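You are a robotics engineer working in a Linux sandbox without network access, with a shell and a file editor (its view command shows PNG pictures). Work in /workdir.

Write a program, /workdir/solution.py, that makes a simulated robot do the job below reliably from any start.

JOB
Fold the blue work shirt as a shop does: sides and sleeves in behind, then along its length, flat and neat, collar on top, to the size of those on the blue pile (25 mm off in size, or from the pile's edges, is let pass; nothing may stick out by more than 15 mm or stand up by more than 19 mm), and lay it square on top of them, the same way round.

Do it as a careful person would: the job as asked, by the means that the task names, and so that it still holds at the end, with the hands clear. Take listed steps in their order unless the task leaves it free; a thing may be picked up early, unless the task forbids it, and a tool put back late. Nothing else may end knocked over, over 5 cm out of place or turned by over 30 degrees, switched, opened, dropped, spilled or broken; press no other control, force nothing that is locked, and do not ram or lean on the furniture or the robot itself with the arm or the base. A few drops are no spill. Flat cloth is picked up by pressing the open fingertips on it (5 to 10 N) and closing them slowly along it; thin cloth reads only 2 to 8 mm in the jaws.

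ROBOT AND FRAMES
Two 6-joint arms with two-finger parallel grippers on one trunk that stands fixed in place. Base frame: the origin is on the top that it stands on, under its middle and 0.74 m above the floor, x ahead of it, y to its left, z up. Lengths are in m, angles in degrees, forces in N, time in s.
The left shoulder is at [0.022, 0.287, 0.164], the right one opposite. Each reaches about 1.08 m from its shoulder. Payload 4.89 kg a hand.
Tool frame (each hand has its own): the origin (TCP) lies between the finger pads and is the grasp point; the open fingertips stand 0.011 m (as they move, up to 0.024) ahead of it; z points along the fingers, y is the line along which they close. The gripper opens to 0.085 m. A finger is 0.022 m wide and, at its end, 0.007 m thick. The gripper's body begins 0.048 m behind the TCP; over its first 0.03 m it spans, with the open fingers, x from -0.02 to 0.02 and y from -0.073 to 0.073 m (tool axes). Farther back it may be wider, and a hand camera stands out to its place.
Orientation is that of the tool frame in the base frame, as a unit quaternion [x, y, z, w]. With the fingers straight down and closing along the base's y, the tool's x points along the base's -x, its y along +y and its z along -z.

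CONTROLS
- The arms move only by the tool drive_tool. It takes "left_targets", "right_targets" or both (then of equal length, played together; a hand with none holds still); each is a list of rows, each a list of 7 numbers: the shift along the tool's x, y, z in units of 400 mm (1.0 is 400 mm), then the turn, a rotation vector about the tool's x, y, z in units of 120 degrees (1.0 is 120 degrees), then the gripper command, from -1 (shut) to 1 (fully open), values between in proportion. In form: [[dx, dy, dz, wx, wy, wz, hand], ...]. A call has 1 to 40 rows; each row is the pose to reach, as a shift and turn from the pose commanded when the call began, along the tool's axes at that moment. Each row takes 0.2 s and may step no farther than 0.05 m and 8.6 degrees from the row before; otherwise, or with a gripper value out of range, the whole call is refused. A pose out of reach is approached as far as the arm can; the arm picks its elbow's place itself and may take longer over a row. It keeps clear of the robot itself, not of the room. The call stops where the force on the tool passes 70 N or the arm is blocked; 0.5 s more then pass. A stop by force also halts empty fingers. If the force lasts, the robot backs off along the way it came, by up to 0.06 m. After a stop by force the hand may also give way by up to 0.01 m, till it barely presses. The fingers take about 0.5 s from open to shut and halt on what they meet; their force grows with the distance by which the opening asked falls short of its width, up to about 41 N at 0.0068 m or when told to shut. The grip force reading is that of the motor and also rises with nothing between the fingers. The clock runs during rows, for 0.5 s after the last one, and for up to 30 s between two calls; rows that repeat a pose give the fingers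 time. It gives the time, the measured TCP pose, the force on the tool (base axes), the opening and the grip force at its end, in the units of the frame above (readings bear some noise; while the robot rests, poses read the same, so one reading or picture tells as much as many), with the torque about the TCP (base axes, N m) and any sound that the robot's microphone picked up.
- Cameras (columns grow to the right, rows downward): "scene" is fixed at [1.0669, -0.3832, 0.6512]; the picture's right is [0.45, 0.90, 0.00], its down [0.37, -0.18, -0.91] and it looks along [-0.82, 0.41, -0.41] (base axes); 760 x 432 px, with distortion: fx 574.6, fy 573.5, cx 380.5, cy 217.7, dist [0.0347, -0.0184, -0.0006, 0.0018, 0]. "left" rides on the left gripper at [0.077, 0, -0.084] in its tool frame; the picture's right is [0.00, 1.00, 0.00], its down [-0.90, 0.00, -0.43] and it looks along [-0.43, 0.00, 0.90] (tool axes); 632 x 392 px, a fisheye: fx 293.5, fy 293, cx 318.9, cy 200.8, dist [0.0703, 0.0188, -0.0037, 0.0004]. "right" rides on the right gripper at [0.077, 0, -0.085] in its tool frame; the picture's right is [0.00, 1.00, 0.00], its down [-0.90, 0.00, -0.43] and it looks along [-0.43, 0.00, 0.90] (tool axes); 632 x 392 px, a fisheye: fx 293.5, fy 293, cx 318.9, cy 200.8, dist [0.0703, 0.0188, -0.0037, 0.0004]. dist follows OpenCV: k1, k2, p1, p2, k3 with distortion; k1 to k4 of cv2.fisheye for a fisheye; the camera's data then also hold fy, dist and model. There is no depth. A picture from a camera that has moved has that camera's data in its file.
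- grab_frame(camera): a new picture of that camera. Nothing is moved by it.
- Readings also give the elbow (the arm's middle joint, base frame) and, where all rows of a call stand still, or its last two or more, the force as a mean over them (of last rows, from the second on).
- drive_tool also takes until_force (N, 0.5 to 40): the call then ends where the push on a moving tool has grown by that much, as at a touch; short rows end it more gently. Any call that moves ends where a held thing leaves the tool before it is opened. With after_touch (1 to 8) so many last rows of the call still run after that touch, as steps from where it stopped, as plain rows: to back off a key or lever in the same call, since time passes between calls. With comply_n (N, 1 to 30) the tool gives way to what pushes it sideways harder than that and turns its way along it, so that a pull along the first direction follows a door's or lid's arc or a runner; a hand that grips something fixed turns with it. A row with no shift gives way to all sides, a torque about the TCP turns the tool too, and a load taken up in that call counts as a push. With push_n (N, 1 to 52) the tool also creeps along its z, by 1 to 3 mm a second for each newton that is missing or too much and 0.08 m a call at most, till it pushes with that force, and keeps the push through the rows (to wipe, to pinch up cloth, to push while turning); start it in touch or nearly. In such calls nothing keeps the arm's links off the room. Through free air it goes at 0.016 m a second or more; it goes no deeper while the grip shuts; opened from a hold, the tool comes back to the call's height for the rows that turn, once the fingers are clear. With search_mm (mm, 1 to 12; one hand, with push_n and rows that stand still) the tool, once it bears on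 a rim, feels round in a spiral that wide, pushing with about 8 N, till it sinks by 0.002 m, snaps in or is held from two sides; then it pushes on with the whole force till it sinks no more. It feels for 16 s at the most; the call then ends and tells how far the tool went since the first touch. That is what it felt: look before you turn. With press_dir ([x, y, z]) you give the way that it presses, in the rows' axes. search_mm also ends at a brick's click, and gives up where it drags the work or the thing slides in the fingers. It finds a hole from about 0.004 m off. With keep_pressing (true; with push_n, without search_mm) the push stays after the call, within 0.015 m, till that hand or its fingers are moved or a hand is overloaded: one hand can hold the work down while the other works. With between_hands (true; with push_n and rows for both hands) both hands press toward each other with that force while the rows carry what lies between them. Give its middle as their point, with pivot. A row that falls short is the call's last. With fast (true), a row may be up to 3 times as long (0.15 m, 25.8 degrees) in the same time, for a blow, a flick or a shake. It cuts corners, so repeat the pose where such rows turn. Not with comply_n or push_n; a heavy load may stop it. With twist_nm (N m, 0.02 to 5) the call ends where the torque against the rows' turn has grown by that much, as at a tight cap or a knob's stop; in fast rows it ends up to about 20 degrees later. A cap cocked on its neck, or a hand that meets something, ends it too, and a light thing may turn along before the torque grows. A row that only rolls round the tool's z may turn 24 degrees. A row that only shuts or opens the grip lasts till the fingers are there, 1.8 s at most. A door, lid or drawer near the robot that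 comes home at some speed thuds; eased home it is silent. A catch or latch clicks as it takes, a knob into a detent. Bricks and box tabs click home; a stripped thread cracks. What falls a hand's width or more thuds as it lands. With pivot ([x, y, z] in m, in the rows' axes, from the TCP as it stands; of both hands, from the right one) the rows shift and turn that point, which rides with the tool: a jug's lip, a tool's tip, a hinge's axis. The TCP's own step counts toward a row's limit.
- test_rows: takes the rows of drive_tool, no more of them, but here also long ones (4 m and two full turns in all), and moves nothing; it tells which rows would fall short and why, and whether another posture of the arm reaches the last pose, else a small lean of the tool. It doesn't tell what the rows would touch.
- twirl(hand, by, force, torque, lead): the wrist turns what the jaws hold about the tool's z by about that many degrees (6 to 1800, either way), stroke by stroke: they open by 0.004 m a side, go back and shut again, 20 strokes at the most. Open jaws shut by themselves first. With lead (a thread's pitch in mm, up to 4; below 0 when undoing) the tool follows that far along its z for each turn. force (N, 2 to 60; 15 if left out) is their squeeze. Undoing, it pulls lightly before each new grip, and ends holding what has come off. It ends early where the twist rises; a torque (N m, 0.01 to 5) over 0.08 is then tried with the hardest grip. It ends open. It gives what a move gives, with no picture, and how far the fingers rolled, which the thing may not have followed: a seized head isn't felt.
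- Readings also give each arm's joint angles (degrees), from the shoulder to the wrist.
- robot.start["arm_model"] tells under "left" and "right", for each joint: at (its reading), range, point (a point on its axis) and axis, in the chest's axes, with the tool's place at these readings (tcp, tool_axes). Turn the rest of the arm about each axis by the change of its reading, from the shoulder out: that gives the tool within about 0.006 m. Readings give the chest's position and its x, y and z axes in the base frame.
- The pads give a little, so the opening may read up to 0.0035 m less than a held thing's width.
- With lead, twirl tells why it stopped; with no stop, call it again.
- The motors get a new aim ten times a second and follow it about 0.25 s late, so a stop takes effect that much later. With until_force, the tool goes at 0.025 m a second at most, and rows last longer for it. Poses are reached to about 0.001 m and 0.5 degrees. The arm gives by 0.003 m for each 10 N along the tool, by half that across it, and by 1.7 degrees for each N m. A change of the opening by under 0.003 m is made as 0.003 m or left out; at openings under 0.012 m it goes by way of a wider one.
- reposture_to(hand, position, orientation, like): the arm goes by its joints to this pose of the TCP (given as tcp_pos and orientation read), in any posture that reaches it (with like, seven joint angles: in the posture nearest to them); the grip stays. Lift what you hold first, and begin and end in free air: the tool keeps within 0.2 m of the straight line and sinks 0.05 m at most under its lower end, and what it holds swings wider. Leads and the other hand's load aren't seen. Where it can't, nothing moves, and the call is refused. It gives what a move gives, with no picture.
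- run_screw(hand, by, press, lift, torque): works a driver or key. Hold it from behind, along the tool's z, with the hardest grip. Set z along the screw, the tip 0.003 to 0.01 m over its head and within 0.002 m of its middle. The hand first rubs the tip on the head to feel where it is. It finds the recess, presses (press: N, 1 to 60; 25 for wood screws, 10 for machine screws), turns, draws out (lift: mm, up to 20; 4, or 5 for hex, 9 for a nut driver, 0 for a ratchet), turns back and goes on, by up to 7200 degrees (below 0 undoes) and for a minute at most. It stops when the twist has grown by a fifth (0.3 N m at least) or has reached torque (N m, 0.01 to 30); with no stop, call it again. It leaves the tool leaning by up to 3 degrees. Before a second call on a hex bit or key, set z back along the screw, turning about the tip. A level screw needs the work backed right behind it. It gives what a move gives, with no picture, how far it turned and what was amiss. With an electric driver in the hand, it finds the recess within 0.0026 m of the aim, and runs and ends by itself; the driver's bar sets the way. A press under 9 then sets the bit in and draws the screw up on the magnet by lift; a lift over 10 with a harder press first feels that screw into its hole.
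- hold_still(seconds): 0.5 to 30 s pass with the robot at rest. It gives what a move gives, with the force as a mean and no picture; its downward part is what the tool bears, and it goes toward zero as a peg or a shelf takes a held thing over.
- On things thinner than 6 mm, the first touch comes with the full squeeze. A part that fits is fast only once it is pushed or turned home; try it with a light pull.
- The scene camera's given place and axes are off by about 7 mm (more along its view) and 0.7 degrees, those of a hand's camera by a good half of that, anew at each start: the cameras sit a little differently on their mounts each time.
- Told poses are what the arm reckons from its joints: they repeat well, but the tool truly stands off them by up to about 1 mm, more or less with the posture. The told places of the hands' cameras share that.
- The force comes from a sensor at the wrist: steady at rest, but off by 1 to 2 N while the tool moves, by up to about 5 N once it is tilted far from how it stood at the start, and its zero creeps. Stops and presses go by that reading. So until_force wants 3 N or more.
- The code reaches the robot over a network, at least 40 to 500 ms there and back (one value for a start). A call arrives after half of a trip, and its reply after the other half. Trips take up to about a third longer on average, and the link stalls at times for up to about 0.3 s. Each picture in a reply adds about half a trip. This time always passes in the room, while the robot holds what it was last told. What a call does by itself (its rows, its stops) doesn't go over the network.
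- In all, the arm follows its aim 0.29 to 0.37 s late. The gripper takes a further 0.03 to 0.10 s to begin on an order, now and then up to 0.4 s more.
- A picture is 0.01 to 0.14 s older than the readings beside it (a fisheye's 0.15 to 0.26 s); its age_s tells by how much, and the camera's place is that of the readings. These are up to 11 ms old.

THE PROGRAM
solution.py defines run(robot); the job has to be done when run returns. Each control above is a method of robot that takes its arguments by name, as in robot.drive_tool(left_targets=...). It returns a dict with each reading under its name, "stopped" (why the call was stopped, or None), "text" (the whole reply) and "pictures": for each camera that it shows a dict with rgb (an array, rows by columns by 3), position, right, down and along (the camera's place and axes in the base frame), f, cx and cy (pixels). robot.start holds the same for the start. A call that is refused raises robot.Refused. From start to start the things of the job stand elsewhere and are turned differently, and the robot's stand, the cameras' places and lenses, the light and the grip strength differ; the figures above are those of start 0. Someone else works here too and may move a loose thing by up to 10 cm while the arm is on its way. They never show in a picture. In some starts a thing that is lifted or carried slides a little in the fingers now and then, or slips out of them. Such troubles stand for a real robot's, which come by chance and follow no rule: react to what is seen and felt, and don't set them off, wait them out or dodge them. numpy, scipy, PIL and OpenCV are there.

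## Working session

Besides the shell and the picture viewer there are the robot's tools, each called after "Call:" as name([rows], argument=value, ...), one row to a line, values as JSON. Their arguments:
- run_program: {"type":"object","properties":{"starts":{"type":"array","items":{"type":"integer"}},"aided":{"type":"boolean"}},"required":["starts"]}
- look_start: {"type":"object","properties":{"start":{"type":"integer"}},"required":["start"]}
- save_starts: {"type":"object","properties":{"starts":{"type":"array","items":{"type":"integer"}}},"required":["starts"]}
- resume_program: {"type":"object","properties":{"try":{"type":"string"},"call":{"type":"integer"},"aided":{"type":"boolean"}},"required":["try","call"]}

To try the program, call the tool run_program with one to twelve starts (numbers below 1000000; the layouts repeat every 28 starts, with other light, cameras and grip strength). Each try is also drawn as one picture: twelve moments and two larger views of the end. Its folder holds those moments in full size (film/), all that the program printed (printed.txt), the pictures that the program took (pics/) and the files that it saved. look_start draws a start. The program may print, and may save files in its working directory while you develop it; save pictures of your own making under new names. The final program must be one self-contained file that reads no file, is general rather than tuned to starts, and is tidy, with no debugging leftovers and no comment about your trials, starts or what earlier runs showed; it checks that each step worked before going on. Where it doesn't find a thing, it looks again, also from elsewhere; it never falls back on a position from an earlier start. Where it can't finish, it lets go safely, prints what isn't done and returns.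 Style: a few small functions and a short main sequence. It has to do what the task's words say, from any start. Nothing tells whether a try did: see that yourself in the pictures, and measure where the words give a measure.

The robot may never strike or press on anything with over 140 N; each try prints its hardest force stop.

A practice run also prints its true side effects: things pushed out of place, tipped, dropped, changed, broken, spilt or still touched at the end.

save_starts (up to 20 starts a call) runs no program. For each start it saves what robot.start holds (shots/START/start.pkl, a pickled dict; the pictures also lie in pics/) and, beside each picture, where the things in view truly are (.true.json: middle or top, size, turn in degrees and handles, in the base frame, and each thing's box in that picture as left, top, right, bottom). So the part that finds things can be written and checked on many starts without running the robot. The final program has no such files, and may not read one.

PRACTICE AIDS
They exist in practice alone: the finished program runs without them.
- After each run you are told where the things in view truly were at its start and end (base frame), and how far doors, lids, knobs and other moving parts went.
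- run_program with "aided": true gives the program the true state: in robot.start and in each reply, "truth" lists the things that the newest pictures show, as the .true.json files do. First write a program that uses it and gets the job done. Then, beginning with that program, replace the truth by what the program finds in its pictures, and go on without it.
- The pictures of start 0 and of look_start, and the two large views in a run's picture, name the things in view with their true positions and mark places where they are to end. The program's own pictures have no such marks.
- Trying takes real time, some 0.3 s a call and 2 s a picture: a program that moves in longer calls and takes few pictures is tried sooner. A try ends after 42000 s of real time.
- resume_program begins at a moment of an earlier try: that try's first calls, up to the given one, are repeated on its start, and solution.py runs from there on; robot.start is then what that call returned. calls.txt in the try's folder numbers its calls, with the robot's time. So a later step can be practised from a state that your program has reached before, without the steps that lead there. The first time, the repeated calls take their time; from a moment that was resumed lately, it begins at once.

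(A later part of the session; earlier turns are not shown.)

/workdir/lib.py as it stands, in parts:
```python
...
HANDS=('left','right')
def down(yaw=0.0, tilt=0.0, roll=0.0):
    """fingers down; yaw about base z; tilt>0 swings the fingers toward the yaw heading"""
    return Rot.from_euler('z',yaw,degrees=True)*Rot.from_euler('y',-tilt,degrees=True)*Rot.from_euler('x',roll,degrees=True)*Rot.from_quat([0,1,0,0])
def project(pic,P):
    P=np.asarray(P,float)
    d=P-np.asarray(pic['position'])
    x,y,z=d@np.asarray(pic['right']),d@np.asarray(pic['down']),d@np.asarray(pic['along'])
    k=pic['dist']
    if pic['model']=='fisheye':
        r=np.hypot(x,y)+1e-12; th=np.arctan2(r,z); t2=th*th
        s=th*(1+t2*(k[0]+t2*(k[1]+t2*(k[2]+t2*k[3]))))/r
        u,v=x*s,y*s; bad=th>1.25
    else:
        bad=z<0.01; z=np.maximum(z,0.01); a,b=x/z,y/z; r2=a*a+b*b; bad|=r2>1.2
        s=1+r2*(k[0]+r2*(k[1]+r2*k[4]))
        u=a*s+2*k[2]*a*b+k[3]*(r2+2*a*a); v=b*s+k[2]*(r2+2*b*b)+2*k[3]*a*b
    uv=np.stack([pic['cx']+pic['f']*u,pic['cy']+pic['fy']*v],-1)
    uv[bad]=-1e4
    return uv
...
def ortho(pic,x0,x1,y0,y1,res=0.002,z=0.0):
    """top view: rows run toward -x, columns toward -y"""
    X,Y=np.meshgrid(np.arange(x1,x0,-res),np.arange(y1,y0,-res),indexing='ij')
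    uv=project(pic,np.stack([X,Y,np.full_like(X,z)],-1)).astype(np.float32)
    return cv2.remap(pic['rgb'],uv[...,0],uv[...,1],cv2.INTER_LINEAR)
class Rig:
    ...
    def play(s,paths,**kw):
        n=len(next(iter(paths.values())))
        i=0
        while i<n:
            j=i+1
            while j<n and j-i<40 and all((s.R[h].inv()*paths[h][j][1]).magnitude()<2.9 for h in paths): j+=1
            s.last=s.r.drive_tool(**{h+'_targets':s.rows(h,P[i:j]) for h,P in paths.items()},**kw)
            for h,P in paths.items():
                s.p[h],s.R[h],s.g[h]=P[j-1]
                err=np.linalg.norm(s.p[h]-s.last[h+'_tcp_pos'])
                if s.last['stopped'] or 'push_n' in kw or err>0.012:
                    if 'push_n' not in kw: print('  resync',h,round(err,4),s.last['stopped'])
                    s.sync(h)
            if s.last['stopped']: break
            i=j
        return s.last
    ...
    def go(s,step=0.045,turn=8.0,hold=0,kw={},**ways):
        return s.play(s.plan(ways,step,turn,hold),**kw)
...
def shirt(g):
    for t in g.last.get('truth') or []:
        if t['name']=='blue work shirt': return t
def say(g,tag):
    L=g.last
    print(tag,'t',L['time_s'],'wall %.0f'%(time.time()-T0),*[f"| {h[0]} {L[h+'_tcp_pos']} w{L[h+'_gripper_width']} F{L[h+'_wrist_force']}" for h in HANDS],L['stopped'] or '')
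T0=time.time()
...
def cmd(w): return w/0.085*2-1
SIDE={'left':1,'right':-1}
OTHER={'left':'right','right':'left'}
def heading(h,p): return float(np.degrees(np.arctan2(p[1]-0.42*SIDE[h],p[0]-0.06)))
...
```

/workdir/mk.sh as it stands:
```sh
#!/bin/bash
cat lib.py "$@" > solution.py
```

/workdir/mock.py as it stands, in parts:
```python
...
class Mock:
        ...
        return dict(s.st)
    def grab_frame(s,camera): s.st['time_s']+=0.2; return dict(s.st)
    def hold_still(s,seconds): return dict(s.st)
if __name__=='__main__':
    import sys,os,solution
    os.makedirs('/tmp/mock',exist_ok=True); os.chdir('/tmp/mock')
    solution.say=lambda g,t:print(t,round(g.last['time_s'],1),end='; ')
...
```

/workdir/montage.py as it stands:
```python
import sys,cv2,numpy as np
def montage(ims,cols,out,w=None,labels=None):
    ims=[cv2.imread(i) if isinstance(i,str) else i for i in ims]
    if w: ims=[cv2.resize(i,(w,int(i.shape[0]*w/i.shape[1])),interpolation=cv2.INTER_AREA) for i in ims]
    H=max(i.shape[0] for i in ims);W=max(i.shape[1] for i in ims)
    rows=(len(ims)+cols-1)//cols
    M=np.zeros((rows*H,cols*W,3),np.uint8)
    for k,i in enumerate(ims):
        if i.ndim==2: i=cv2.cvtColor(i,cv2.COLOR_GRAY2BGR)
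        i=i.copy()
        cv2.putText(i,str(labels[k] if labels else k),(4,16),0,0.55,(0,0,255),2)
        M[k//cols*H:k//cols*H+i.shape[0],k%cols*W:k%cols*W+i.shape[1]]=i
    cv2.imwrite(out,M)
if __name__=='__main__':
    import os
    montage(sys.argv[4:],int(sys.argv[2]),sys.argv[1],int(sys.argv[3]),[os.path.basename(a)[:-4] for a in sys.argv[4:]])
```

```bash
cd /workdir; for i in 2 4 7 8 13 17; do echo == $i; grep -E "^[0-9] |pinched|^up|both t|resync|aup|bup" runs/008_start$i/printed.txt | cut -c1-170; done
```

```text
== 2
0 0 0.06 0 0.025
pinched t 12.3 wall 172 | l [0.4096, 0.0448, 0.0293] w0.0067 F[-0.5, 0.6, 6.2] | r [0.5347, -0.1685, 0.3489] w0.0853 F[0.1, -0.2, 0.1] 
up t 18.7 wall 325 | l [0.3793, 0.0263, 1.0171] w0.0061 F[-0.6, 0.3, 1.1] | r [0.5504, -0.45, 0.4497] w0.0853 F[4.1, -5.0, 2.0] 
    aup [[0.428, -0.015, 0.925], [0.386, 0.064, 0.768], [0.463, 0.018, 0.472], [0.403, 0.016, 0.997]] [0.366, 0.019, 0.812] 0.08
pinched t 32.1 wall 609 | l [0.419, 0.2678, 0.6985] w0.0061 F[-1.2, -0.5, -0.9] | r [0.4746, 0.2765, 0.0239] w0.0104 F[0.0, 0.0, 1.0] stopped in row 9 (right hand): the h
  resync right 0.9159 None
  resync left 0.129 None
up t 36.8 wall 673 | l [0.4741, 0.3484, 0.4734] w0.0853 F[-1.0, 0.1, 0.1] | r [0.4745, 0.2762, 0.162] w0.0 F[-0.3, 0.0, -1.2] 
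    bup [[0.356, 0.272, 0.054], [0.383, 0.338, 0.002], [0.383, 0.317, 0.001], [0.16, 0.32, 0.012]] [0.33, 0.295, 0.002] 0.18
  resync right 0.7686 None
  resync left 0.2907 None
  resync left 0.4661 None
== 4
1 1 0.05 0 0.02
pinched t 14.3 wall 241 | l [0.3799, 0.1329, 0.028] w0.0087 F[-2.2, 1.1, 9.2] | r [0.526, -0.1955, 0.3652] w0.0852 F[0.1, -0.1, -0.2] 
up t 20.5 wall 374 | l [0.3805, 0.0302, 1.0196] w0.0045 F[-0.4, 0.7, 4.9] | r [0.5503, -0.45, 0.45] w0.0852 F[0.5, 0.5, -2.0] 
    aup [[0.408, 0.007, 0.899], [0.353, 0.043, 0.742], [0.419, -0.005, 0.382], [0.396, 0.02, 0.998]] [0.354, 0.023, 0.666] 0.07
pinched t 32.2 wall 600 | l [0.4201, 0.2702, 0.6998] w0.0045 F[1.0, -0.3, 2.6] | r [0.4469, 0.2729, 0.0251] w0.0 F[0.1, 0.2, -0.5] 
  resync right 0.9116 None
  resync left 0.1249 None
up t 37.2 wall 684 | l [0.4776, 0.3502, 0.4702] w0.0855 F[0.0, 1.3, 4.1] | r [0.4467, 0.2727, 0.1627] w0.0 F[0.1, -0.2, -0.3] 
    bup [[0.407, 0.204, 0.461], [0.331, 0.264, 0.288], [0.439, 0.302, 0.029], [0.437, 0.191, 0.504]] [0.38, 0.232, 0.243] 0.12
  resync right 0.7613 None
  resync left 0.2919 None
  resync left 0.4526 None
== 7
2 2 0.05 0 0.01
pinched t 10.6 wall 121 | l [0.3352, 0.1052, 0.0277] w0.006 F[-2.1, 1.3, 13.7] | r [0.5359, -0.164, 0.372] w0.0853 F[-0.3, -0.1, 0.0] 
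up t 16.6 wall 267 | l [0.3795, 0.03, 1.0203] w0.0048 F[2.7, 1.7, 4.5] | r [0.5504, -0.4504, 0.4504] w0.0853 F[1.5, 0.1, -4.7] 
    aup [[0.417, 0.035, 0.911], [0.356, 0.028, 0.746], [0.423, -0.019, 0.395], [0.402, 0.015, 1.006]] [0.396, 0.051, 0.685] 0.08
pinched t 32.8 wall 589 | l [0.4192, 0.2702, 0.7] w0.0048 F[2.3, 1.7, 1.7] | r [0.4496, 0.2825, 0.0245] w0.0 F[0.7, 0.1, 3.1] 
  resync right 0.9156 None
  resync left 0.1269 None
up t 37.5 wall 656 | l [0.4753, 0.3503, 0.4742] w0.0848 F[0.0, 0.4, 1.0] | r [0.4492, 0.2827, 0.1622] w0.0 F[0.5, 0.2, -1.4] 
    bup [[0.301, 0.338, 0.032], [0.279, 0.261, 0.003], [0.432, 0.327, 0.001], [0.192, 0.341, 0.001]] [0.321, 0.307, 0.016] 0.16
  resync right 0.7719 None
  resync left 0.2935 None
  resync left 0.4533 None
== 8
3 0 0.06 90 0.025
pinched t 13.0 wall 303 | l [0.3485, 0.0602, 0.0292] w0.006 F[0.5, -1.8, 6.9] | r [0.6152, -0.3246, 0.2815] w0.0852 F[0.2, 0.2, 0.0] 
up t 18.8 wall 445 | l [0.3848, 0.0255, 1.0174] w0.0048 F[3.0, -2.5, -2.2] | r [0.5501, -0.45, 0.4501] w0.0852 F[-0.7, 1.5, 0.9] 
    aup [[0.435, -0.032, 0.912], [0.483, -0.02, 0.765], [0.466, -0.013, 0.461], [0.404, 0.004, 1.015]] [0.478, -0.042, 0.811] 0.07
pinched t 36.6 wall 750 | l [0.4233, 0.2666, 0.6982] w0.0048 F[1.0, -0.9, -1.9] | r [0.4552, 0.2803, 0.0246] w0.0 F[-1.1, -1.2, 6.5] 
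  resync right 0.9184 None
  resync left 0.1267 None
up t 41.4 wall 820 | l [0.4784, 0.3479, 0.4726] w0.0852 F[-0.6, -0.6, 0.4] | r [0.4552, 0.2809, 0.1591] w0.0 F[0.6, 0.0, -0.4] 
    bup [[0.471, 0.193, 0.463], [0.513, 0.198, 0.333], [0.427, 0.308, 0.123], [0.441, 0.195, 0.515]] [0.508, 0.225, 0.329] 0.14
  resync right 0.7724 None
  resync left 0.2918 None
  resync left 0.4586 None
== 13
4 1 0.05 90 0.025
pinched t 13.6 wall 293 | l [0.4083, 0.112, 0.0297] w0.0071 F[-0.1, -0.9, 10.6] | r [0.5428, -0.1418, 0.3591] w0.0853 F[0.1, 0.1, -0.1] 
up t 19.8 wall 430 | l [0.3802, 0.0299, 1.0202] w0.0043 F[-1.4, -0.9, -3.5] | r [0.5499, -0.4498, 0.4494] w0.0853 F[-3.3, 4.1, 3.6] 
    aup [[0.35, -0.028, 0.492], [0.407, -0.037, 0.301], [0.374, -0.053, 0.443], [0.401, 0.005, 1.025]] [0.315, 0.031, 0.79] 0.09
pinched t 37.4 wall 692 | l [0.4201, 0.2701, 0.7002] w0.0043 F[0.3, -0.4, -2.5] | r [0.426, 0.2237, 0.0266] w0.0 F[-0.2, 0.9, 2.5] 
up t 47.0 wall 803 | l [0.5496, 0.4502, 0.45] w0.0848 F[0.5, -0.5, -0.7] | r [0.3796, -0.0298, 1.0196] w0.0 F[-0.8, 4.6, 6.4] 
    bup [[0.316, 0.135, 0.002], [0.494, 0.002, 0.002], [0.311, 0.13, 0.069], [0.218, -0.005, 0.001]] [0.093, 0.038, 0.002] 0.2
pinched t 59.2 wall 893 | l [0.2371, 0.0104, 0.0324] w0.0084 F[-0.6, 0.8, 19.7] | r [0.42, -0.2702, 0.6998] w0.0 F[0.1, 4.7, 4.9] 
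both t 64.4 wall 987 | l [0.5999, 0.35, 0.5504] w0.0071 F[-1.0, -0.4, -3.0] | r [0.4998, -0.4498, 0.55] w0.0 F[2.0, 2.9, 2.9] 
== 17
5 2 0.07 90 0.03
pinched t 8.3 wall 153 | l [0.3924, 0.018, 0.0308] w0.007 F[-1.4, -1.7, 18.2] | r [0.5114, -0.2301, 0.2863] w0.085 F[0.2, 0.0, -0.1] 
up t 14.1 wall 304 | l [0.3806, 0.0307, 1.0197] w0.0066 F[-0.7, -2.3, -5.7] | r [0.5506, -0.4501, 0.45] w0.085 F[-4.4, 3.8, -3.7] 
    aup [[0.416, -0.033, 0.948], [0.499, -0.047, 0.824], [0.438, -0.044, 0.497], [0.4, 0.01, 1.02]] [0.427, 0.074, 0.841] 0.08
pinched t 26.5 wall 588 | l [0.4199, 0.2702, 0.7] w0.0066 F[-0.6, -1.8, -2.7] | r [0.4199, 0.2434, 0.0238] w0.0 F[-0.5, 0.0, 2.8] 
up t 35.6 wall 747 | l [0.5502, 0.45, 0.4497] w0.085 F[0.1, -0.4, -2.2] | r [0.3808, -0.0302, 1.0193] w0.0 F[-6.1, 0.0, -5.4] 
    bup [[0.268, -0.296, 0.941], [0.352, -0.215, 0.804], [0.321, -0.076, 1.047], [0.107, -0.32, 0.93]] [0.329, -0.251, 0.968] 0.18
  resync left 0.1844 None
```

```bash
cd /workdir; cat > pk.py <<'E'
import sys,pickle,cv2,numpy as np,os
from montage import montage
def load(f,up=True):
    p=pickle.load(open(f,'rb')); im=p['rgb'][...,::-1].copy()
    if up and p['down'][2]>0.5: im=im[::-1,::-1].copy()
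    return im
if __name__=='__main__':
    fs=sys.argv[3:]
    montage([load(f) for f in fs],int(sys.argv[1]),'v/a.png',int(sys.argv[2]),[f.split('_start')[-1][:-4] for f in fs])
E
R=runs/008_start; python3 pk.py 3 632 ${R}2/heap_left.pkl ${R}2/aup_right.pkl ${R}2/alaid_scene.pkl ${R}13/aup_right.pkl ${R}13/alaid_right.pkl ${R}13/alaid_scene.pkl ${R}13/blaid_left.pkl ${R}4/blaid_scene.pkl ${R}17/blaid_left.pkl
```

```text
(no output)
```

View /workdir/v/a.png

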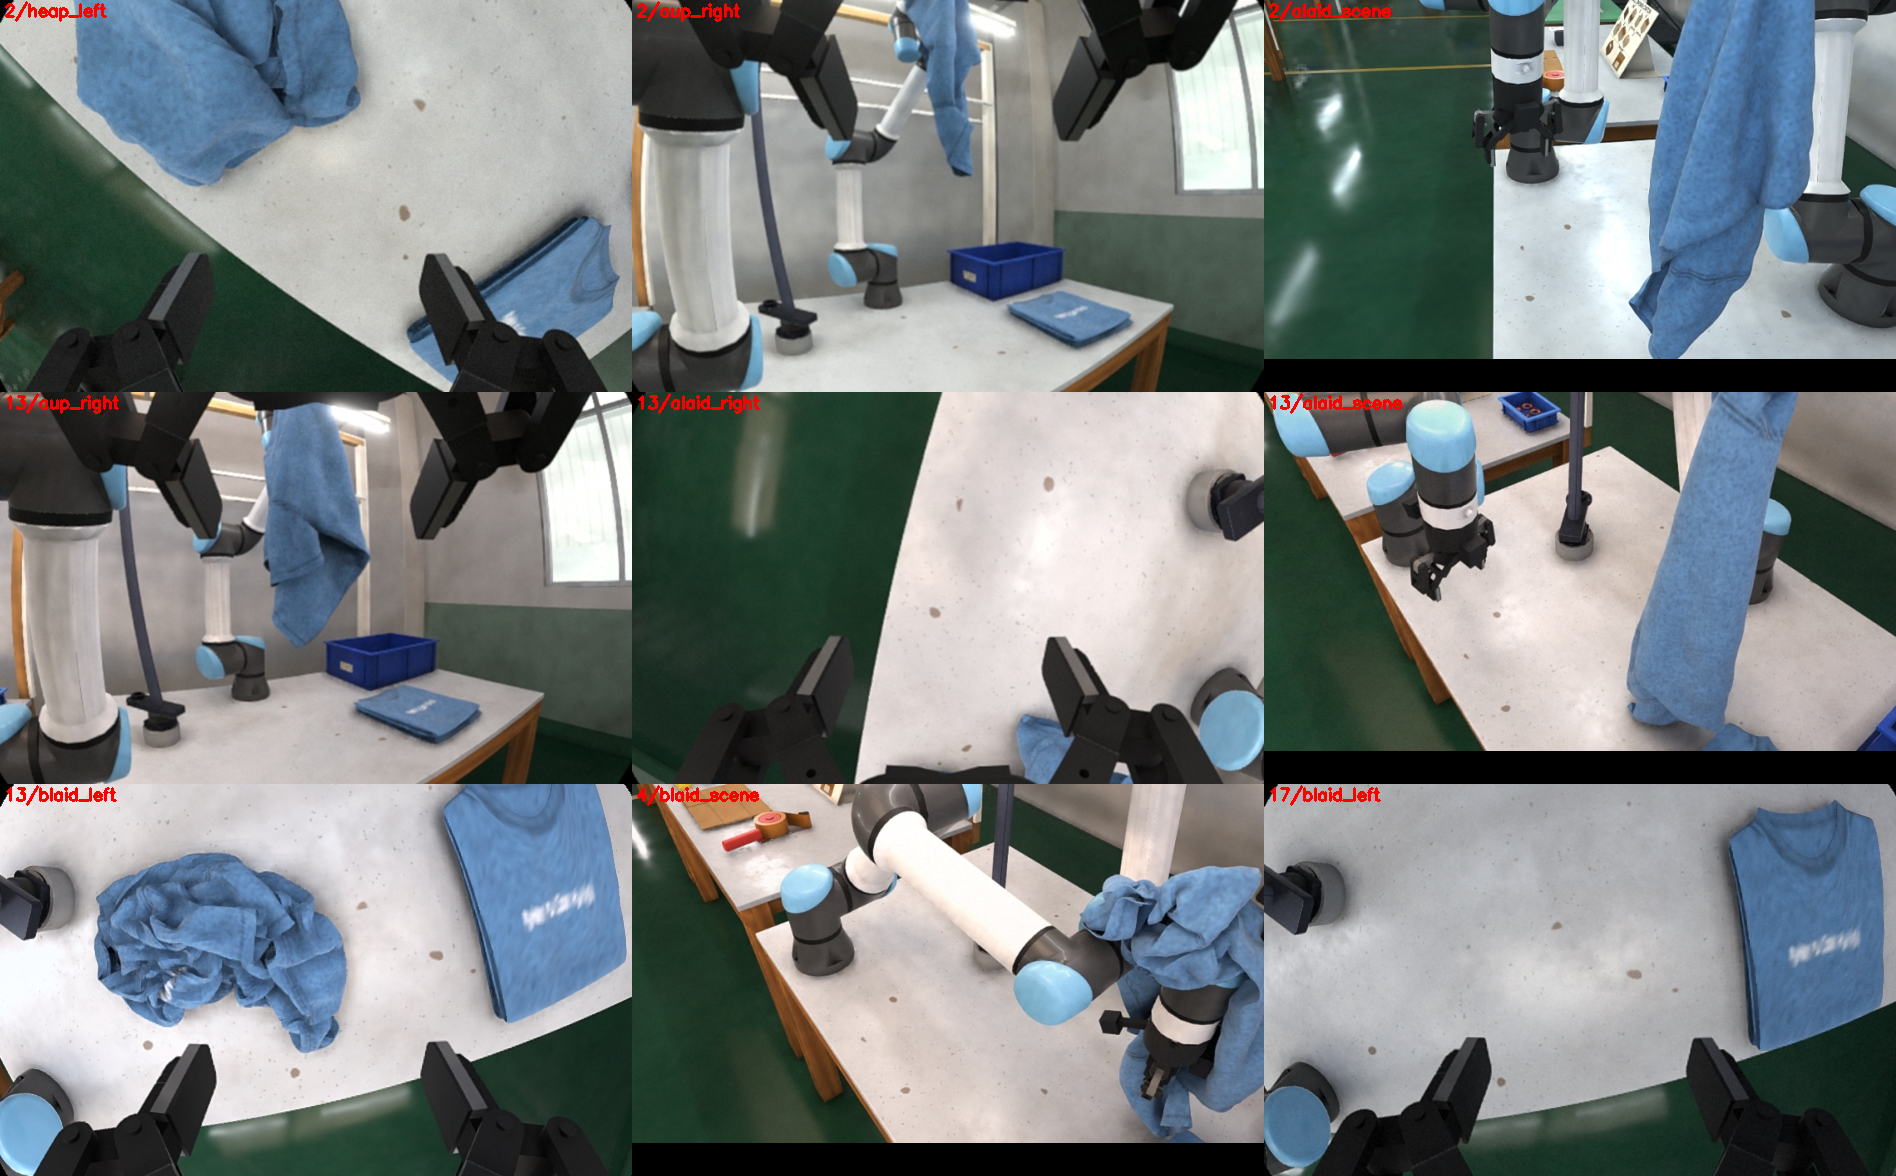

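```bash
cd /workdir; python3 - <<'E'
s=open('lib.py').read()
s=s.replace("print('  resync',h,round(err,4),s.last['stopped'])","log('  resync',h,round(err,4),s.last['stopped'],[l for l in s.last['text'].split('\\n') if 'reach' in l or 'short' in l])")
s=s.replace("    print(tag,'t'","    log(tag,'t'")
s+='''
def log(*a):
    with open('log.txt','a') as f: print(*a,file=f)
def truth(g,cam,name):
    r=g.r.grab_frame(camera=cam); t=[t for t in r['truth'] if t['name']=='blue work shirt']
    d=dict(r['pictures'][cam]); d['truth']=r['truth']; d['read']={k:v for k,v in g.last.items() if k not in('pictures','arm_model')}
    pickle.dump(d,open(f'{name}_{cam}.pkl','wb'))
    if t: log('   ',name,t[0]['own_corners'],t[0]['neck'],t[0]['lies_open']); return t[0]
def run(robot):
    try: main(robot)
    except Exception:
        import traceback; log(traceback.format_exc())
'''
open('lib.py','w').write(s)
E
cat > e5.py <<'E'
def TOP(h): return np.array((0.42,0.06*SIDE[h],1.02))
def to_top(h):
    t=TOP(h); y=heading(h,t); return [((t[0],t[1],0.7),down(y,55)),(t,down(y,95))]
def view1(o): s=SIDE[o]; return ((0.55,0.47*s,0.47),down(-100*s,65),1)
def take(g,o,P,tag,up=0.02,yaw=None):
    s=SIDE[o]; y=heading(o,P) if yaw is None else yaw; R=down(y,70 if P[2]<0.5 else 85); a=R.apply([0,0,1]); a[2]=0; a/=np.linalg.norm(a); P=P+[0,0,up]
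    g.go(**{o:[(P-0.15*a,R,1)]},step=0.049)
    truth(g,o,tag+'near')
    g.play({o:[(P+a*d,R,k) for d,k in[(-.11,1),(-.07,1),(-.04,1),(-.015,1),(0,1),(.005,1),(.008,0),(.01,-1),(.01,-1)]]})
    say(g,tag+' took'); truth(g,o,tag+'took')
def spread(g,L,z=0.62):
    """both hands level, L apart"""
    W={}
    for h in HANDS:
        s=SIDE[h]; hi=g.p[h][2]>g.p[OTHER[h]][2]
        W[h]=[((0.5,0.3*L*s,z+(0.36*L if hi else -0.36*L)),down(-40*s,70)),((0.52,0.5*L*s,z),down(-30*s,50))]
    return W
def swap(g,h,o,L):
    W=spread(g,L*0.85); s=SIDE[h]
    W[h]+=[(None,None,1),((0.55,0.4*s,0.6),down(-50*s,50)),view1(h)]
    W[o]+=[(None,)]+to_top(o)
    g.go(**W,step=0.049,hold=2); say(g,'swapped')
def main(robot):
    g=Rig(robot); t=shirt(g)
    lane={0.339:0,0.319:1,0.273:2,0.306:3,0.363:4,0.326:5}[t['centre'][0]]
    w,zt=[(0.05,0.085),(0.04,0.07),(0.06,0.07),(0.035,0.05),(0.05,0.06),(0.085,0.08)][lane]
    log(lane,w,zt)
    c=np.array(t['centre']); h,o='right','left'
    R=down(heading(h,c))
    g.go(right=[((c[0],c[1],0.2),R,cmd(w)),((c[0],c[1],zt+0.02),),((c[0],c[1],zt+0.018),None,-1)],left=[((0.55,0.4,0.4),down(-40,20)),view1(o),(None,)],step=0.049,hold=2)
    say(g,'g1')
    g.go(right=[((c[0],c[1],0.25),)]+to_top(h),step=0.049,hold=2); say(g,'up')
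    for n in range(2 if lane<4 else 3):
        tag=f'h{n}'; t=truth(g,o,tag); truth(g,'scene',tag)
        C=np.array(t['own_corners']); k=int(np.argmin(C[:,2])); last=n==(1 if lane<4 else 2)
        if last and lane>=2:
            k=int(np.argmax(C[:,2]))^1
        take(g,o,C[k],tag,0.02 if k==np.argmin(C[:,2]) else 0.012)
        L=np.linalg.norm(g.p[h]-g.p[o]); log('k',k,'L',L)
        if not last:
            swap(g,h,o,L); h,o=o,h
    g.go(**spread(g,L*0.95),step=0.049); say(g,'spread')
    g.go(left=[(g.p['left']+[0,0.12,0],)],right=[(g.p['right']-[0,0.12,0],)],step=0.005,kw=dict(until_force=3)); say(g,'taut')
    for c in('scene','left','right'): truth(g,c,'taut')
    L=g.p['left'][1]-g.p['right'][1]-0.01
    e=np.array([0.5,0.866,0]); n=np.array([-0.866,0.5,0]); W={}
    for h in HANDS:
        s=SIDE[h]; at=lambda m,z:np.array(m)+e*s*L/2+[0,0,z]
        W[h]=[(at((0.62,-0.08,0),0.55),down(-25*s-15,50)),(at((0.62,-0.08,0),0.25),),(at((0.3,0.12,0),0.12),down(-30*s-15,25)),(None,None,1),(at((0.3,0.12,0),0.3),),((0.5,0.25*s,0.58),down(0,-12))]
    g.go(**W,step=0.04); say(g,'laid')
    for c in('scene','left','right'): truth(g,c,'laid')
E
sed -i "s/solution.say=.*/solution.say=lambda g,t:print(t,round(g.last['time_s'],1),end='; '); solution.log=lambda *a:print(*a) if 'Traceback' in str(a[0]) else 0/" mock.py
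python3 - <<'E'
s=open('/workdir/mock.py').read()
s=s.replace("def grab_frame(s,camera): s.st['time_s']+=0.2; return dict(s.st)","""def grab_frame(s,camera):
        s.st['time_s']+=0.2; d=dict(s.st)
        p=np.array(max(s.st['left_tcp_pos'],s.st['right_tcp_pos'],key=lambda p:p[2]))
        d['truth']=[dict(name='blue work shirt',own_corners=[p,p-[0.03,0.04,0.48],p-[0,0,0.65],p-[0.02,0,0.85]],neck=0,lies_open=0)]
        return d""")
open('/workdir/mock.py','w').write(s)
E
./mk.sh e5.py; python3 mock.py 2 7 13
```

```text
g1 4.7; up 9.8; BAD call 3 left [(10, 'limit', array([-15., -32., 162., 161.,  25., -57.])), (10, 'jump', array([ 9., 10., 10., 50.,  3., 32.])), (11, 'limit', array([ -1.,  -5., 166., 214.,  36., -31.]))] 5
BAD call 4 left [(0, 'limit', array([ 15.,  15., 164., 243.,  53., -16.]))] 1
h0 took 16.0; swapped 23.1; BAD call 6 right [(10, 'limit', array([-15., -32., 162., 161.,  25., -57.])), (10, 'jump', array([ 9., 10., 10., 50.,  3., 32.])), (11, 'limit', array([ -1.,  -5., 166., 214.,  36., -31.]))] 5
BAD call 7 right [(0, 'limit', array([ 15.,  15., 164., 243.,  53., -16.]))] 1
h1 took 29.3; spread 33.2; taut 38.9; BAD call 10 right [(20, 'reach'), (21, 'reach'), (22, 'reach')] 20
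laid 50.5; g1 4.9; up 10.2; BAD call 3 left [(10, 'limit', array([-15., -32., 162., 161.,  25., -57.])), (10, 'jump', array([ 9., 10., 10., 50.,  3., 32.])), (11, 'limit', array([ -1.,  -5., 166., 214.,  36., -31.]))] 5
BAD call 4 left [(0, 'limit', array([ 15.,  15., 164., 243.,  53., -16.]))] 1
h0 took 16.4; swapped 23.5; BAD call 6 right [(9, 'limit', array([-28., -59., 129., 104.,   8., -56.])), (9, 'jump', array([  9., -15.,  21.,  85.,  -4.,  80.])), (10, 'jump', array([23., 10.,  5., 62., 24., 48.]))] 3
h1 took 29.3; spread 32.2; taut 37.7; laid 48.5; g1 4.7; up 10.0; BAD call 3 left [(10, 'limit', array([-15., -32., 162., 161.,  25., -57.])), (10, 'jump', array([ 9., 10., 10., 50.,  3., 32.])), (11, 'limit', array([ -1.,  -5., 166., 214.,  36., -31.]))] 5
BAD call 4 left [(0, 'limit', array([ 15.,  15., 164., 243.,  53., -16.]))] 1
h0 took 16.2; swapped 23.3; BAD call 6 right [(10, 'limit', array([-15., -32., 162., 161.,  25., -57.])), (10, 'jump', array([ 9., 10., 10., 50.,  3., 32.])), (11, 'limit', array([ -1.,  -5., 166., 214.,  36., -31.]))] 5
BAD call 7 right [(0, 'limit', array([ 15.,  15., 164., 243.,  53., -16.]))] 1
h1 took 29.5; swapped 36.6; BAD call 9 left [(8, 'limit', array([-22., -42., 116.,  68.,  10., -98.])), (8, 'jump', array([  6., -11.,  12.,  37.,  -6.,  37.])), (9, 'jump', array([10.,  1., 14., 77.,  5., 64.]))] 3
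h2 took 42.6; spread 45.5; taut 51.0; laid 61.8; 
```

```bash
cd /workdir; python3 - <<'E'
s=open('e5.py').read()
s=s.replace("np.array((0.42,0.06*SIDE[h],1.02))","np.array((0.42,0.06+0.02*SIDE[h],1.0))")
s=s.replace("y=heading(o,P) if yaw is None else yaw; R=down(y,70 if P[2]<0.5 else 85)","y=-90 if o=='left' else 80; R=down(y,60)")
s=s.replace("((0.55,0.47*s,0.47),down(-100*s,65),1)","((0.58,0.47*s+0.06,0.45),down(-105*s,60),1)")
s=s.replace("(at((0.3,0.12,0),0.12),down(-30*s-15,25))","(at((0.36,0.1,0),0.12),down(-30*s-15,15))").replace("at((0.3,0.12,0),0.3)","at((0.36,0.1,0),0.3)").replace("(0.62,-0.08,0)","(0.68,-0.04,0)").replace("down(-25*s-15,50)","down(-25*s-15,40 if s>0 else 20)")
open('e5.py','w').write(s)
E
./mk.sh e5.py; python3 mock.py 2 7 13
```

```text
g1 4.7; up 9.8; h0 took 15.6; swapped 22.5; h1 took 28.3; spread 32.2; taut 37.9; BAD call 10 left [(11, 'reach'), (12, 'reach')] 2
BAD call 10 right [(24, 'reach'), (25, 'reach'), (26, 'reach')] 14
laid 49.5; g1 4.9; up 10.2; h0 took 16.0; swapped 22.9; h1 took 28.3; spread 31.2; taut 36.7; laid 47.5; g1 4.7; up 10.0; h0 took 15.8; swapped 22.7; h1 took 28.5; swapped 36.0; h2 took 41.6; spread 44.7; taut 50.2; laid 61.0; 
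```

```bash
cd /workdir; python3 - <<'E'
s=open('e5.py').read()
s=s.replace("e=np.array([0.5,0.866,0]);","e=np.array([0.5,0.866,0]) if L<0.62 else np.array([0.25,0.968,0]); m=(0.36,0.1,0) if L<0.62 else (0.42,0.08,0);").replace("at((0.36,0.1,0),","at(m,").replace("lambda m,z:np.array(m)","lambda c,z:np.array(c)")
open('e5.py','w').write(s)
E
./mk.sh e5.py; python3 mock.py 2 7 13
```

```text
g1 4.7; up 9.8; h0 took 15.6; swapped 22.5; h1 took 28.3; spread 32.2; taut 37.9; laid 48.1; g1 4.9; up 10.2; h0 took 16.0; swapped 22.9; h1 took 28.3; spread 31.2; taut 36.7; laid 45.6; g1 4.7; up 10.0; h0 took 15.8; swapped 22.7; h1 took 28.5; swapped 36.0; h2 took 41.6; spread 44.7; taut 50.2; laid 59.1; 
```

Call:
run_program(starts=[2,4,7,8,13,17], aided=true)

```text
start 2: the program ran to its end; ended at 49 s after 24 calls; force stops 0; side effects: none; picture: runs/009_start2/film.png
truly, at the start (base frame, m): blue work shirt middle [0.339, -0.027, 0.045], its own corners (two of the hem, then the upper outer ends) [[0.329, -0.034, 0.055], [0.408, -0.079, 0.002], [0.345, -0.053, 0.001], [0.427, 0.063, 0.001]], the middle of its top edge [0.369, -0.003, 0.004], 13% lying open; folded blue work shirt middle [0.718, 0.412, 0.029], turned 41.0 degrees; folded blue work shirt middle [0.724, 0.425, 0.009], turned 39.0 degrees
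truly, at the end (base frame, m): blue work shirt middle [0.551, 0.084, -0.01], its own corners (two of the hem, then the upper outer ends) [[0.334, -0.268, 0.002], [0.644, 0.005, -0.045], [0.511, 0.45, 0.035], [0.624, -0.04, -0.217]], the middle of its top edge [0.774, 0.193, 0.019], 46% lying open

start 4: the program ran to its end; ended at 47 s after 24 calls; force stops 0; side effects: none; picture: runs/009_start4/film.png
truly, at the start (base frame, m): blue work shirt middle [0.319, 0.046, 0.045], its own corners (two of the hem, then the upper outer ends) [[0.311, 0.037, 0.055], [0.395, 0.005, 0.002], [0.329, 0.021, 0.001], [0.391, 0.149, 0.001]], the middle of its top edge [0.345, 0.075, 0.004], 13% lying open; folded blue work shirt middle [0.625, 0.355, 0.029], turned 44.0 degrees; folded blue work shirt middle [0.628, 0.366, 0.009], turned 42.0 degrees
truly, at the end (base frame, m): blue work shirt middle [0.539, 0.091, 0.003], its own corners (two of the hem, then the upper outer ends) [[0.311, -0.289, 0.002], [0.635, -0.042, -0.036], [0.563, 0.452, 0.044], [0.663, 0.02, -0.189]], the middle of its top edge [0.732, 0.239, 0.041], 47% lying open

start 7: the program ran to its end; ended at 49 s after 25 calls; force stops 0; side effects: none; picture: runs/009_start7/film.png
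truly, at the start (base frame, m): blue work shirt middle [0.273, 0.007, 0.045], its own corners (two of the hem, then the upper outer ends) [[0.265, -0.002, 0.055], [0.351, -0.029, 0.002], [0.284, -0.017, 0.001], [0.34, 0.114, 0.001]], the middle of its top edge [0.297, 0.038, 0.004], 13% lying open; folded blue work shirt middle [0.631, 0.393, 0.029], turned 50.0 degrees; folded blue work shirt middle [0.63, 0.399, 0.009], turned 47.0 degrees
truly, at the end (base frame, m): blue work shirt middle [0.339, 0.031, 0.02], its own corners (two of the hem, then the upper outer ends) [[0.118, -0.189, 0.002], [0.262, -0.105, 0.001], [0.515, 0.366, 0.063], [0.241, -0.143, 0.007]], the middle of its top edge [0.481, 0.091, 0.002], 28% lying open

start 8: the program ran to its end; ended at 47 s after 24 calls; force stops 0; side effects: none; picture: runs/009_start8/film.png
truly, at the start (base frame, m): blue work shirt middle [0.306, -0.031, 0.045], its own corners (two of the hem, then the upper outer ends) [[0.299, -0.041, 0.055], [0.389, -0.057, 0.002], [0.32, -0.054, 0.001], [0.359, 0.083, 0.001]], the middle of its top edge [0.327, 0.002, 0.004], 13% lying open; folded blue work shirt middle [0.674, 0.339, 0.029], turned 44.0 degrees; folded blue work shirt middle [0.677, 0.35, 0.009], turned 41.0 degrees
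truly, at the end (base frame, m): blue work shirt middle [0.435, 0.011, 0.012], its own corners (two of the hem, then the upper outer ends) [[0.318, -0.281, 0.003], [0.592, -0.059, -0.042], [0.505, 0.397, 0.043], [0.385, -0.246, 0.045]], the middle of its top edge [0.504, 0.049, 0.022], 33% lying open

start 13: the program ran to its end; ended at 69 s after 32 calls; force stops 0; side effects: none; picture: runs/009_start13/film.png
truly, at the start (base frame, m): blue work shirt middle [0.363, 0.023, 0.045], its own corners (two of the hem, then the upper outer ends) [[0.357, 0.013, 0.055], [0.445, -0.006, 0.001], [0.377, 0.0, 0.001], [0.419, 0.135, 0.001]], the middle of its top edge [0.385, 0.055, 0.004], 13% lying open; folded blue work shirt middle [0.657, 0.382, 0.029], turned 52.0 degrees; folded blue work shirt middle [0.654, 0.386, 0.009], turned 49.0 degrees
truly, at the end (base frame, m): blue work shirt middle [0.545, 0.129, 0.011], its own corners (two of the hem, then the upper outer ends) [[0.264, -0.096, 0.002], [0.451, 0.264, 0.035], [0.639, 0.145, 0.001], [0.673, -0.023, -0.103]], the middle of its top edge [0.742, 0.088, 0.004], 37% lying open

start 17: the program ran to its end; ended at 63 s after 32 calls; force stops 0; side effects: work shirt on the floor; picture: runs/009_start17/film.png
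truly, at the start (base frame, m): blue work shirt middle [0.326, -0.051, 0.045], its own corners (two of the hem, then the upper outer ends) [[0.317, -0.059, 0.055], [0.396, -0.102, 0.002], [0.332, -0.077, 0.001], [0.412, 0.041, 0.001]], the middle of its top edge [0.356, -0.026, 0.004], 13% lying open; folded blue work shirt middle [0.697, 0.346, 0.029], turned 45.0 degrees; folded blue work shirt middle [0.698, 0.357, 0.009], turned 43.0 degrees
truly, at the end (base frame, m): blue work shirt middle [0.434, -0.29, -0.709], its own corners (two of the hem, then the upper outer ends) [[0.586, -0.385, -0.738], [0.506, -0.209, -0.718], [0.486, -0.178, -0.739], [0.285, -0.28, -0.739]], the middle of its top edge [0.391, -0.269, -0.738], 18% lying open
```

```bash
cd /workdir; for i in 2 4 7 8 13 17; do echo == $i; cat runs/009_start$i/log.txt | grep -v -E "near|took \[|^swapped|^spread|^g1" | awk '{k=$1} k!=p{print} {p=k}' | cut -c1-150; done
```

```text
== 2
up t 10.6 wall 284 | l [0.5794, 0.5298, 0.4492] w0.0853 F[1.7, -0.3, 2.7] | r [0.4206, 0.0397, 1.0001] w0.0064 F[9.2, -4.7, -1.7] 
    h0 [[0.487, 0.065, 0.924], [0.536, 0.119, 0.706], [0.418, 0.084, 0.518], [0.416, 0.154, 0.762]] [0.467, 0.115, 0.699] 0.07
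k 2 L 0.46325371018481865
    h1 [[0.371, 0.085, 0.285], [0.352, 0.12, 0.527], [0.439, 0.06, 0.99], [0.432, 0.063, 0.366]] [0.54, 0.072, 0.71] 0.07
k 0 L 0.6967634502190738
  resync left 0.0737 stopped in row 12 (right hand): the force on the tool changed by as much as was asked; the commanded pose now lies on the row's l
taut t 38.2 wall 1151 | l [0.5194, 0.3773, 0.6194] w0.0049 F[-1.4, -2.7, -1.2] | r [0.5205, -0.3771, 0.6193] w0.0023 F[4.2, 0.6, -2.4] stopped in row 
laid t 48.3 wall 1329 | l [0.4993, 0.2506, 0.5807] w0.0847 F[0.1, 0.7, 0.5] | r [0.499, -0.2506, 0.5806] w0.0853 F[0.0, 0.1, 0.4] 
== 4
1 0.04 0.07
up t 11.0 wall 281 | l [0.5804, 0.5299, 0.4498] w0.0852 F[1.2, -1.6, 3.7] | r [0.4198, 0.0399, 0.9998] w0.0048 F[1.6, 0.6, -3.3] 
    h0 [[0.489, 0.061, 0.916], [0.527, 0.115, 0.699], [0.436, 0.068, 0.518], [0.406, 0.14, 0.74]] [0.47, 0.098, 0.69] 0.07
k 2 L 0.46262727978362883
    h1 [[0.394, 0.048, 0.265], [0.44, 0.118, 0.502], [0.435, 0.066, 0.994], [0.38, 0.045, 0.375]] [0.457, -0.005, 0.73] 0.06
k 0 L 0.715754445313255
  resync left 0.0619 stopped in row 14 (left hand): the force on the tool changed by as much as was asked; the commanded pose now lies on the row's li
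taut t 37.1 wall 1046 | l [0.5206, 0.3981, 0.6201] w0.0033 F[0.3, -2.2, 2.2] | r [0.5199, -0.3982, 0.6205] w0.0024 F[1.0, 2.8, -1.5] stopped in row 14
laid t 46.7 wall 1216 | l [0.4992, 0.25, 0.5802] w0.0852 F[-0.8, -0.3, 0.1] | r [0.5009, -0.2497, 0.5801] w0.0852 F[-0.5, 0.0, -0.7] 
== 7
2 0.06 0.07
up t 11.0 wall 302 | l [0.579, 0.5299, 0.4502] w0.0853 F[1.7, 3.0, 0.4] | r [0.4208, 0.0399, 1.0003] w0.0084 F[0.2, 1.3, -7.6] 
    h0 [[0.484, 0.071, 0.937], [0.568, 0.061, 0.709], [0.402, 0.061, 0.555], [0.454, 0.161, 0.779]] [0.447, 0.145, 0.717] 0.07
k 2 L 0.4255232073577186
    h1 [[0.399, 0.013, 0.266], [0.464, 0.122, 0.492], [0.443, 0.058, 0.993], [0.43, 0.09, 0.417]] [0.525, 0.13, 0.776] 0.07
k 3 L 0.5714653893160423
  resync left 0.092 stopped in row 8 (left hand): the force on the tool changed by as much as was asked; the commanded pose now lies on the row's line
taut t 36.7 wall 1163 | l [0.5193, 0.2995, 0.6205] w0.0027 F[1.2, -1.4, 3.6] | r [0.5204, -0.2993, 0.6196] w0.0088 F[0.5, 3.1, -4.8] stopped in row 8 
laid t 48.1 wall 1380 | l [0.4999, 0.2502, 0.5799] w0.0853 F[-0.1, 0.4, -1.2] | r [0.5002, -0.2496, 0.5814] w0.0853 F[-0.3, -0.4, -0.8] 
== 8
3 0.035 0.05
up t 10.5 wall 292 | l [0.5796, 0.5298, 0.45] w0.0852 F[0.0, -0.7, 0.3] | r [0.4204, 0.0401, 0.9996] w0.0044 F[-0.7, 2.8, -2.0] 
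    h0 [[0.467, 0.102, 0.94], [0.486, 0.151, 0.716], [0.512, 0.078, 0.429], [0.365, 0.097, 0.565]] [0.425, 0.074, 0.497] 0.06
k 2 L 0.5593290623595379
    h1 [[0.361, 0.073, 0.295], [0.322, 0.096, 0.503], [0.429, 0.072, 0.978], [0.419, 0.014, 0.351]] [0.48, 0.128, 0.697] 0.07
k 3 L 0.639470547251764
  resync left 0.0792 stopped in row 10 (left hand): the force on the tool changed by as much as was asked; the commanded pose now lies on the row's li
taut t 36.8 wall 1110 | l [0.5204, 0.3446, 0.6208] w0.0032 F[1.1, -2.6, -1.0] | r [0.5201, -0.3443, 0.6194] w0.0023 F[-0.7, 4.6, -1.1] stopped in row 
laid t 46.6 wall 1319 | l [0.4997, 0.25, 0.5792] w0.0848 F[-1.6, -0.6, -0.2] | r [0.4999, -0.2502, 0.5804] w0.0852 F[-0.6, 0.1, -0.3] 
== 13
4 0.05 0.06
up t 11.0 wall 333 | l [0.5795, 0.5303, 0.45] w0.0853 F[0.6, 0.3, -1.2] | r [0.4198, 0.0397, 1.0] w0.0071 F[-1.1, 5.0, 4.8] 
    h0 [[0.461, 0.083, 0.942], [0.556, 0.097, 0.717], [0.456, 0.066, 0.528], [0.4, 0.128, 0.771]] [0.437, 0.151, 0.723] 0.07
k 2 L 0.45371356603037555
    h1 [[0.396, 0.11, 0.262], [0.424, 0.155, 0.496], [0.433, 0.066, 0.985], [0.412, 0.022, 0.377]] [0.49, 0.067, 0.735] 0.06
k 0 L 0.7194494655822097
    h2 [[0.429, 0.052, 0.988], [0.474, 0.094, 0.636], [0.423, 0.173, 0.28], [0.396, 0.024, 0.491]] [0.381, 0.091, 0.342] 0.07
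k 1 L 0.3588258630589495
  resync left 0.0876 stopped in row 9 (left hand): the force on the tool changed by as much as was asked; the commanded pose now lies on the row's lin
taut t 55.1 wall 1461 | l [0.5203, 0.2028, 0.6194] w0.0048 F[-0.7, -1.8, -1.5] | r [0.5201, -0.2029, 0.6211] w0.0028 F[2.2, 4.8, 3.2] stopped in row 9
laid t 67.5 wall 1586 | l [0.4995, 0.2502, 0.5809] w0.0853 F[-0.3, -0.4, -0.6] | r [0.4992, -0.2498, 0.5787] w0.0853 F[-1.6, -0.7, -1.2] 
== 17
5 0.085 0.08
up t 10.1 wall 272 | l [0.5799, 0.5296, 0.4496] w0.085 F[0.5, -0.5, -2.0] | r [0.42, 0.0405, 1.0] w0.0074 F[-6.2, 0.5, -6.7] 
    h0 [[0.469, 0.094, 0.941], [0.577, 0.106, 0.726], [0.426, 0.04, 0.565], [0.422, 0.16, 0.79]] [0.419, 0.144, 0.723] 0.07
k 2 L 0.41516382308674254
    h1 [[0.402, 0.066, 0.271], [0.48, 0.105, 0.505], [0.45, 0.057, 0.992], [0.501, 0.08, 0.443]] [0.507, 0.128, 0.819] 0.06
k 0 L 0.7091986608033016
    h2 [[0.419, 0.039, 0.973], [0.349, 0.084, 0.67], [0.415, 0.169, 0.284], [0.445, 0.041, 0.495]] [0.412, 0.071, 0.352] 0.07
k 1 L 0.32759884004678647
taut t 51.3 wall 1399 | l [0.5201, 0.2757, 0.6197] w0.0 F[-0.9, -2.0, -1.4] | r [0.5201, -0.275, 0.6205] w0.002 F[-3.0, -0.4, -4.1] 
laid t 62.7 wall 1504 | l [0.5006, 0.2504, 0.58] w0.0846 F[0.6, 0.0, -0.8] | r [0.5004, -0.2497, 0.5799] w0.085 F[0.0, 1.5, 0.4] 
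```

```bash
cd /workdir; cat > ov.py <<'E'
from lib import *
from montage import montage
import sys
def top(fs,x0=0.0,x1=1.0,y0=-0.45,y1=0.65,res=0.002,z=0.005,grid=True):
    ps=[pickle.load(open(f,'rb')) for f in fs]
    X,Y=np.meshgrid(np.arange(x1,x0,-res),np.arange(y1,y0,-res),indexing='ij')
    o=[ortho(p,x0,x1,y0,y1,res,z) for p in ps]
    d=np.array([np.abs(Y-p['position'][1])+9*(i.sum(2)==0) for p,i in zip(ps,o)])
    im=np.take_along_axis(np.array(o),d.argmin(0)[None,...,None],0)[0][...,::-1].copy()
    f=lambda x,y:(int((y1-y)/res),int((x1-x)/res))
    if grid:
      for x in np.arange(0,1.1,0.1):
        for y in np.arange(-0.6,1.1,0.1): cv2.circle(im,f(x,y),1,(0,255,255),-1)
    for t in ps[0].get('truth') or []:
        if t['name']=='blue work shirt':
            for k,c in enumerate(t['own_corners']+[t['neck']]): cv2.putText(im,'HhSsN'[k],f(c[0]-0.008,c[1]+0.008),0,0.5,(0,0,255),2)
    return im
if __name__=='__main__':
    montage([top([f'{a}_{c}.pkl' for c in HANDS]) for a in sys.argv[1:]],3,'v/a.png',labels=[a.split('_start')[-1] for a in sys.argv[1:]])
E
R=runs/009_start; python3 ov.py ${R}2/laid ${R}4/laid ${R}7/laid ${R}8/laid ${R}13/laid
python3 - <<'E'
from pk import *
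fs=[f'runs/009_start{i}/{n}.pkl' for i,n in[(2,'h0_left'),(2,'h1_right'),(4,'h1_right'),(13,'h2_left'),(17,'h2_left'),(13,'h1near_right'),(13,'h2near_left'),(13,'h1took_right'),(13,'taut_scene'),(13,'taut_left'),(4,'taut_scene'),(2,'taut_scene')]]
montage([load(f) for f in fs],3,'v/b.png',600,[f.split('_start')[-1][:-4] for f in fs])
E
grep -h "taut \[" runs/009_start{2,4,13}/log.txt | awk 'NR%3==1'
```

```text
    taut [[0.529, -0.373, 0.602], [0.512, -0.037, 0.341], [0.531, 0.371, 0.593], [0.555, -0.157, 0.207]] [0.544, 0.204, 0.32] 0.13
    taut [[0.53, -0.392, 0.598], [0.549, -0.086, 0.373], [0.53, 0.392, 0.602], [0.514, -0.096, 0.201]] [0.52, 0.244, 0.364] 0.13
    taut [[0.522, -0.202, 0.601], [0.529, 0.198, 0.604], [0.519, 0.207, 0.241], [0.566, 0.06, 0.198]] [0.54, 0.143, 0.258] 0.12
```

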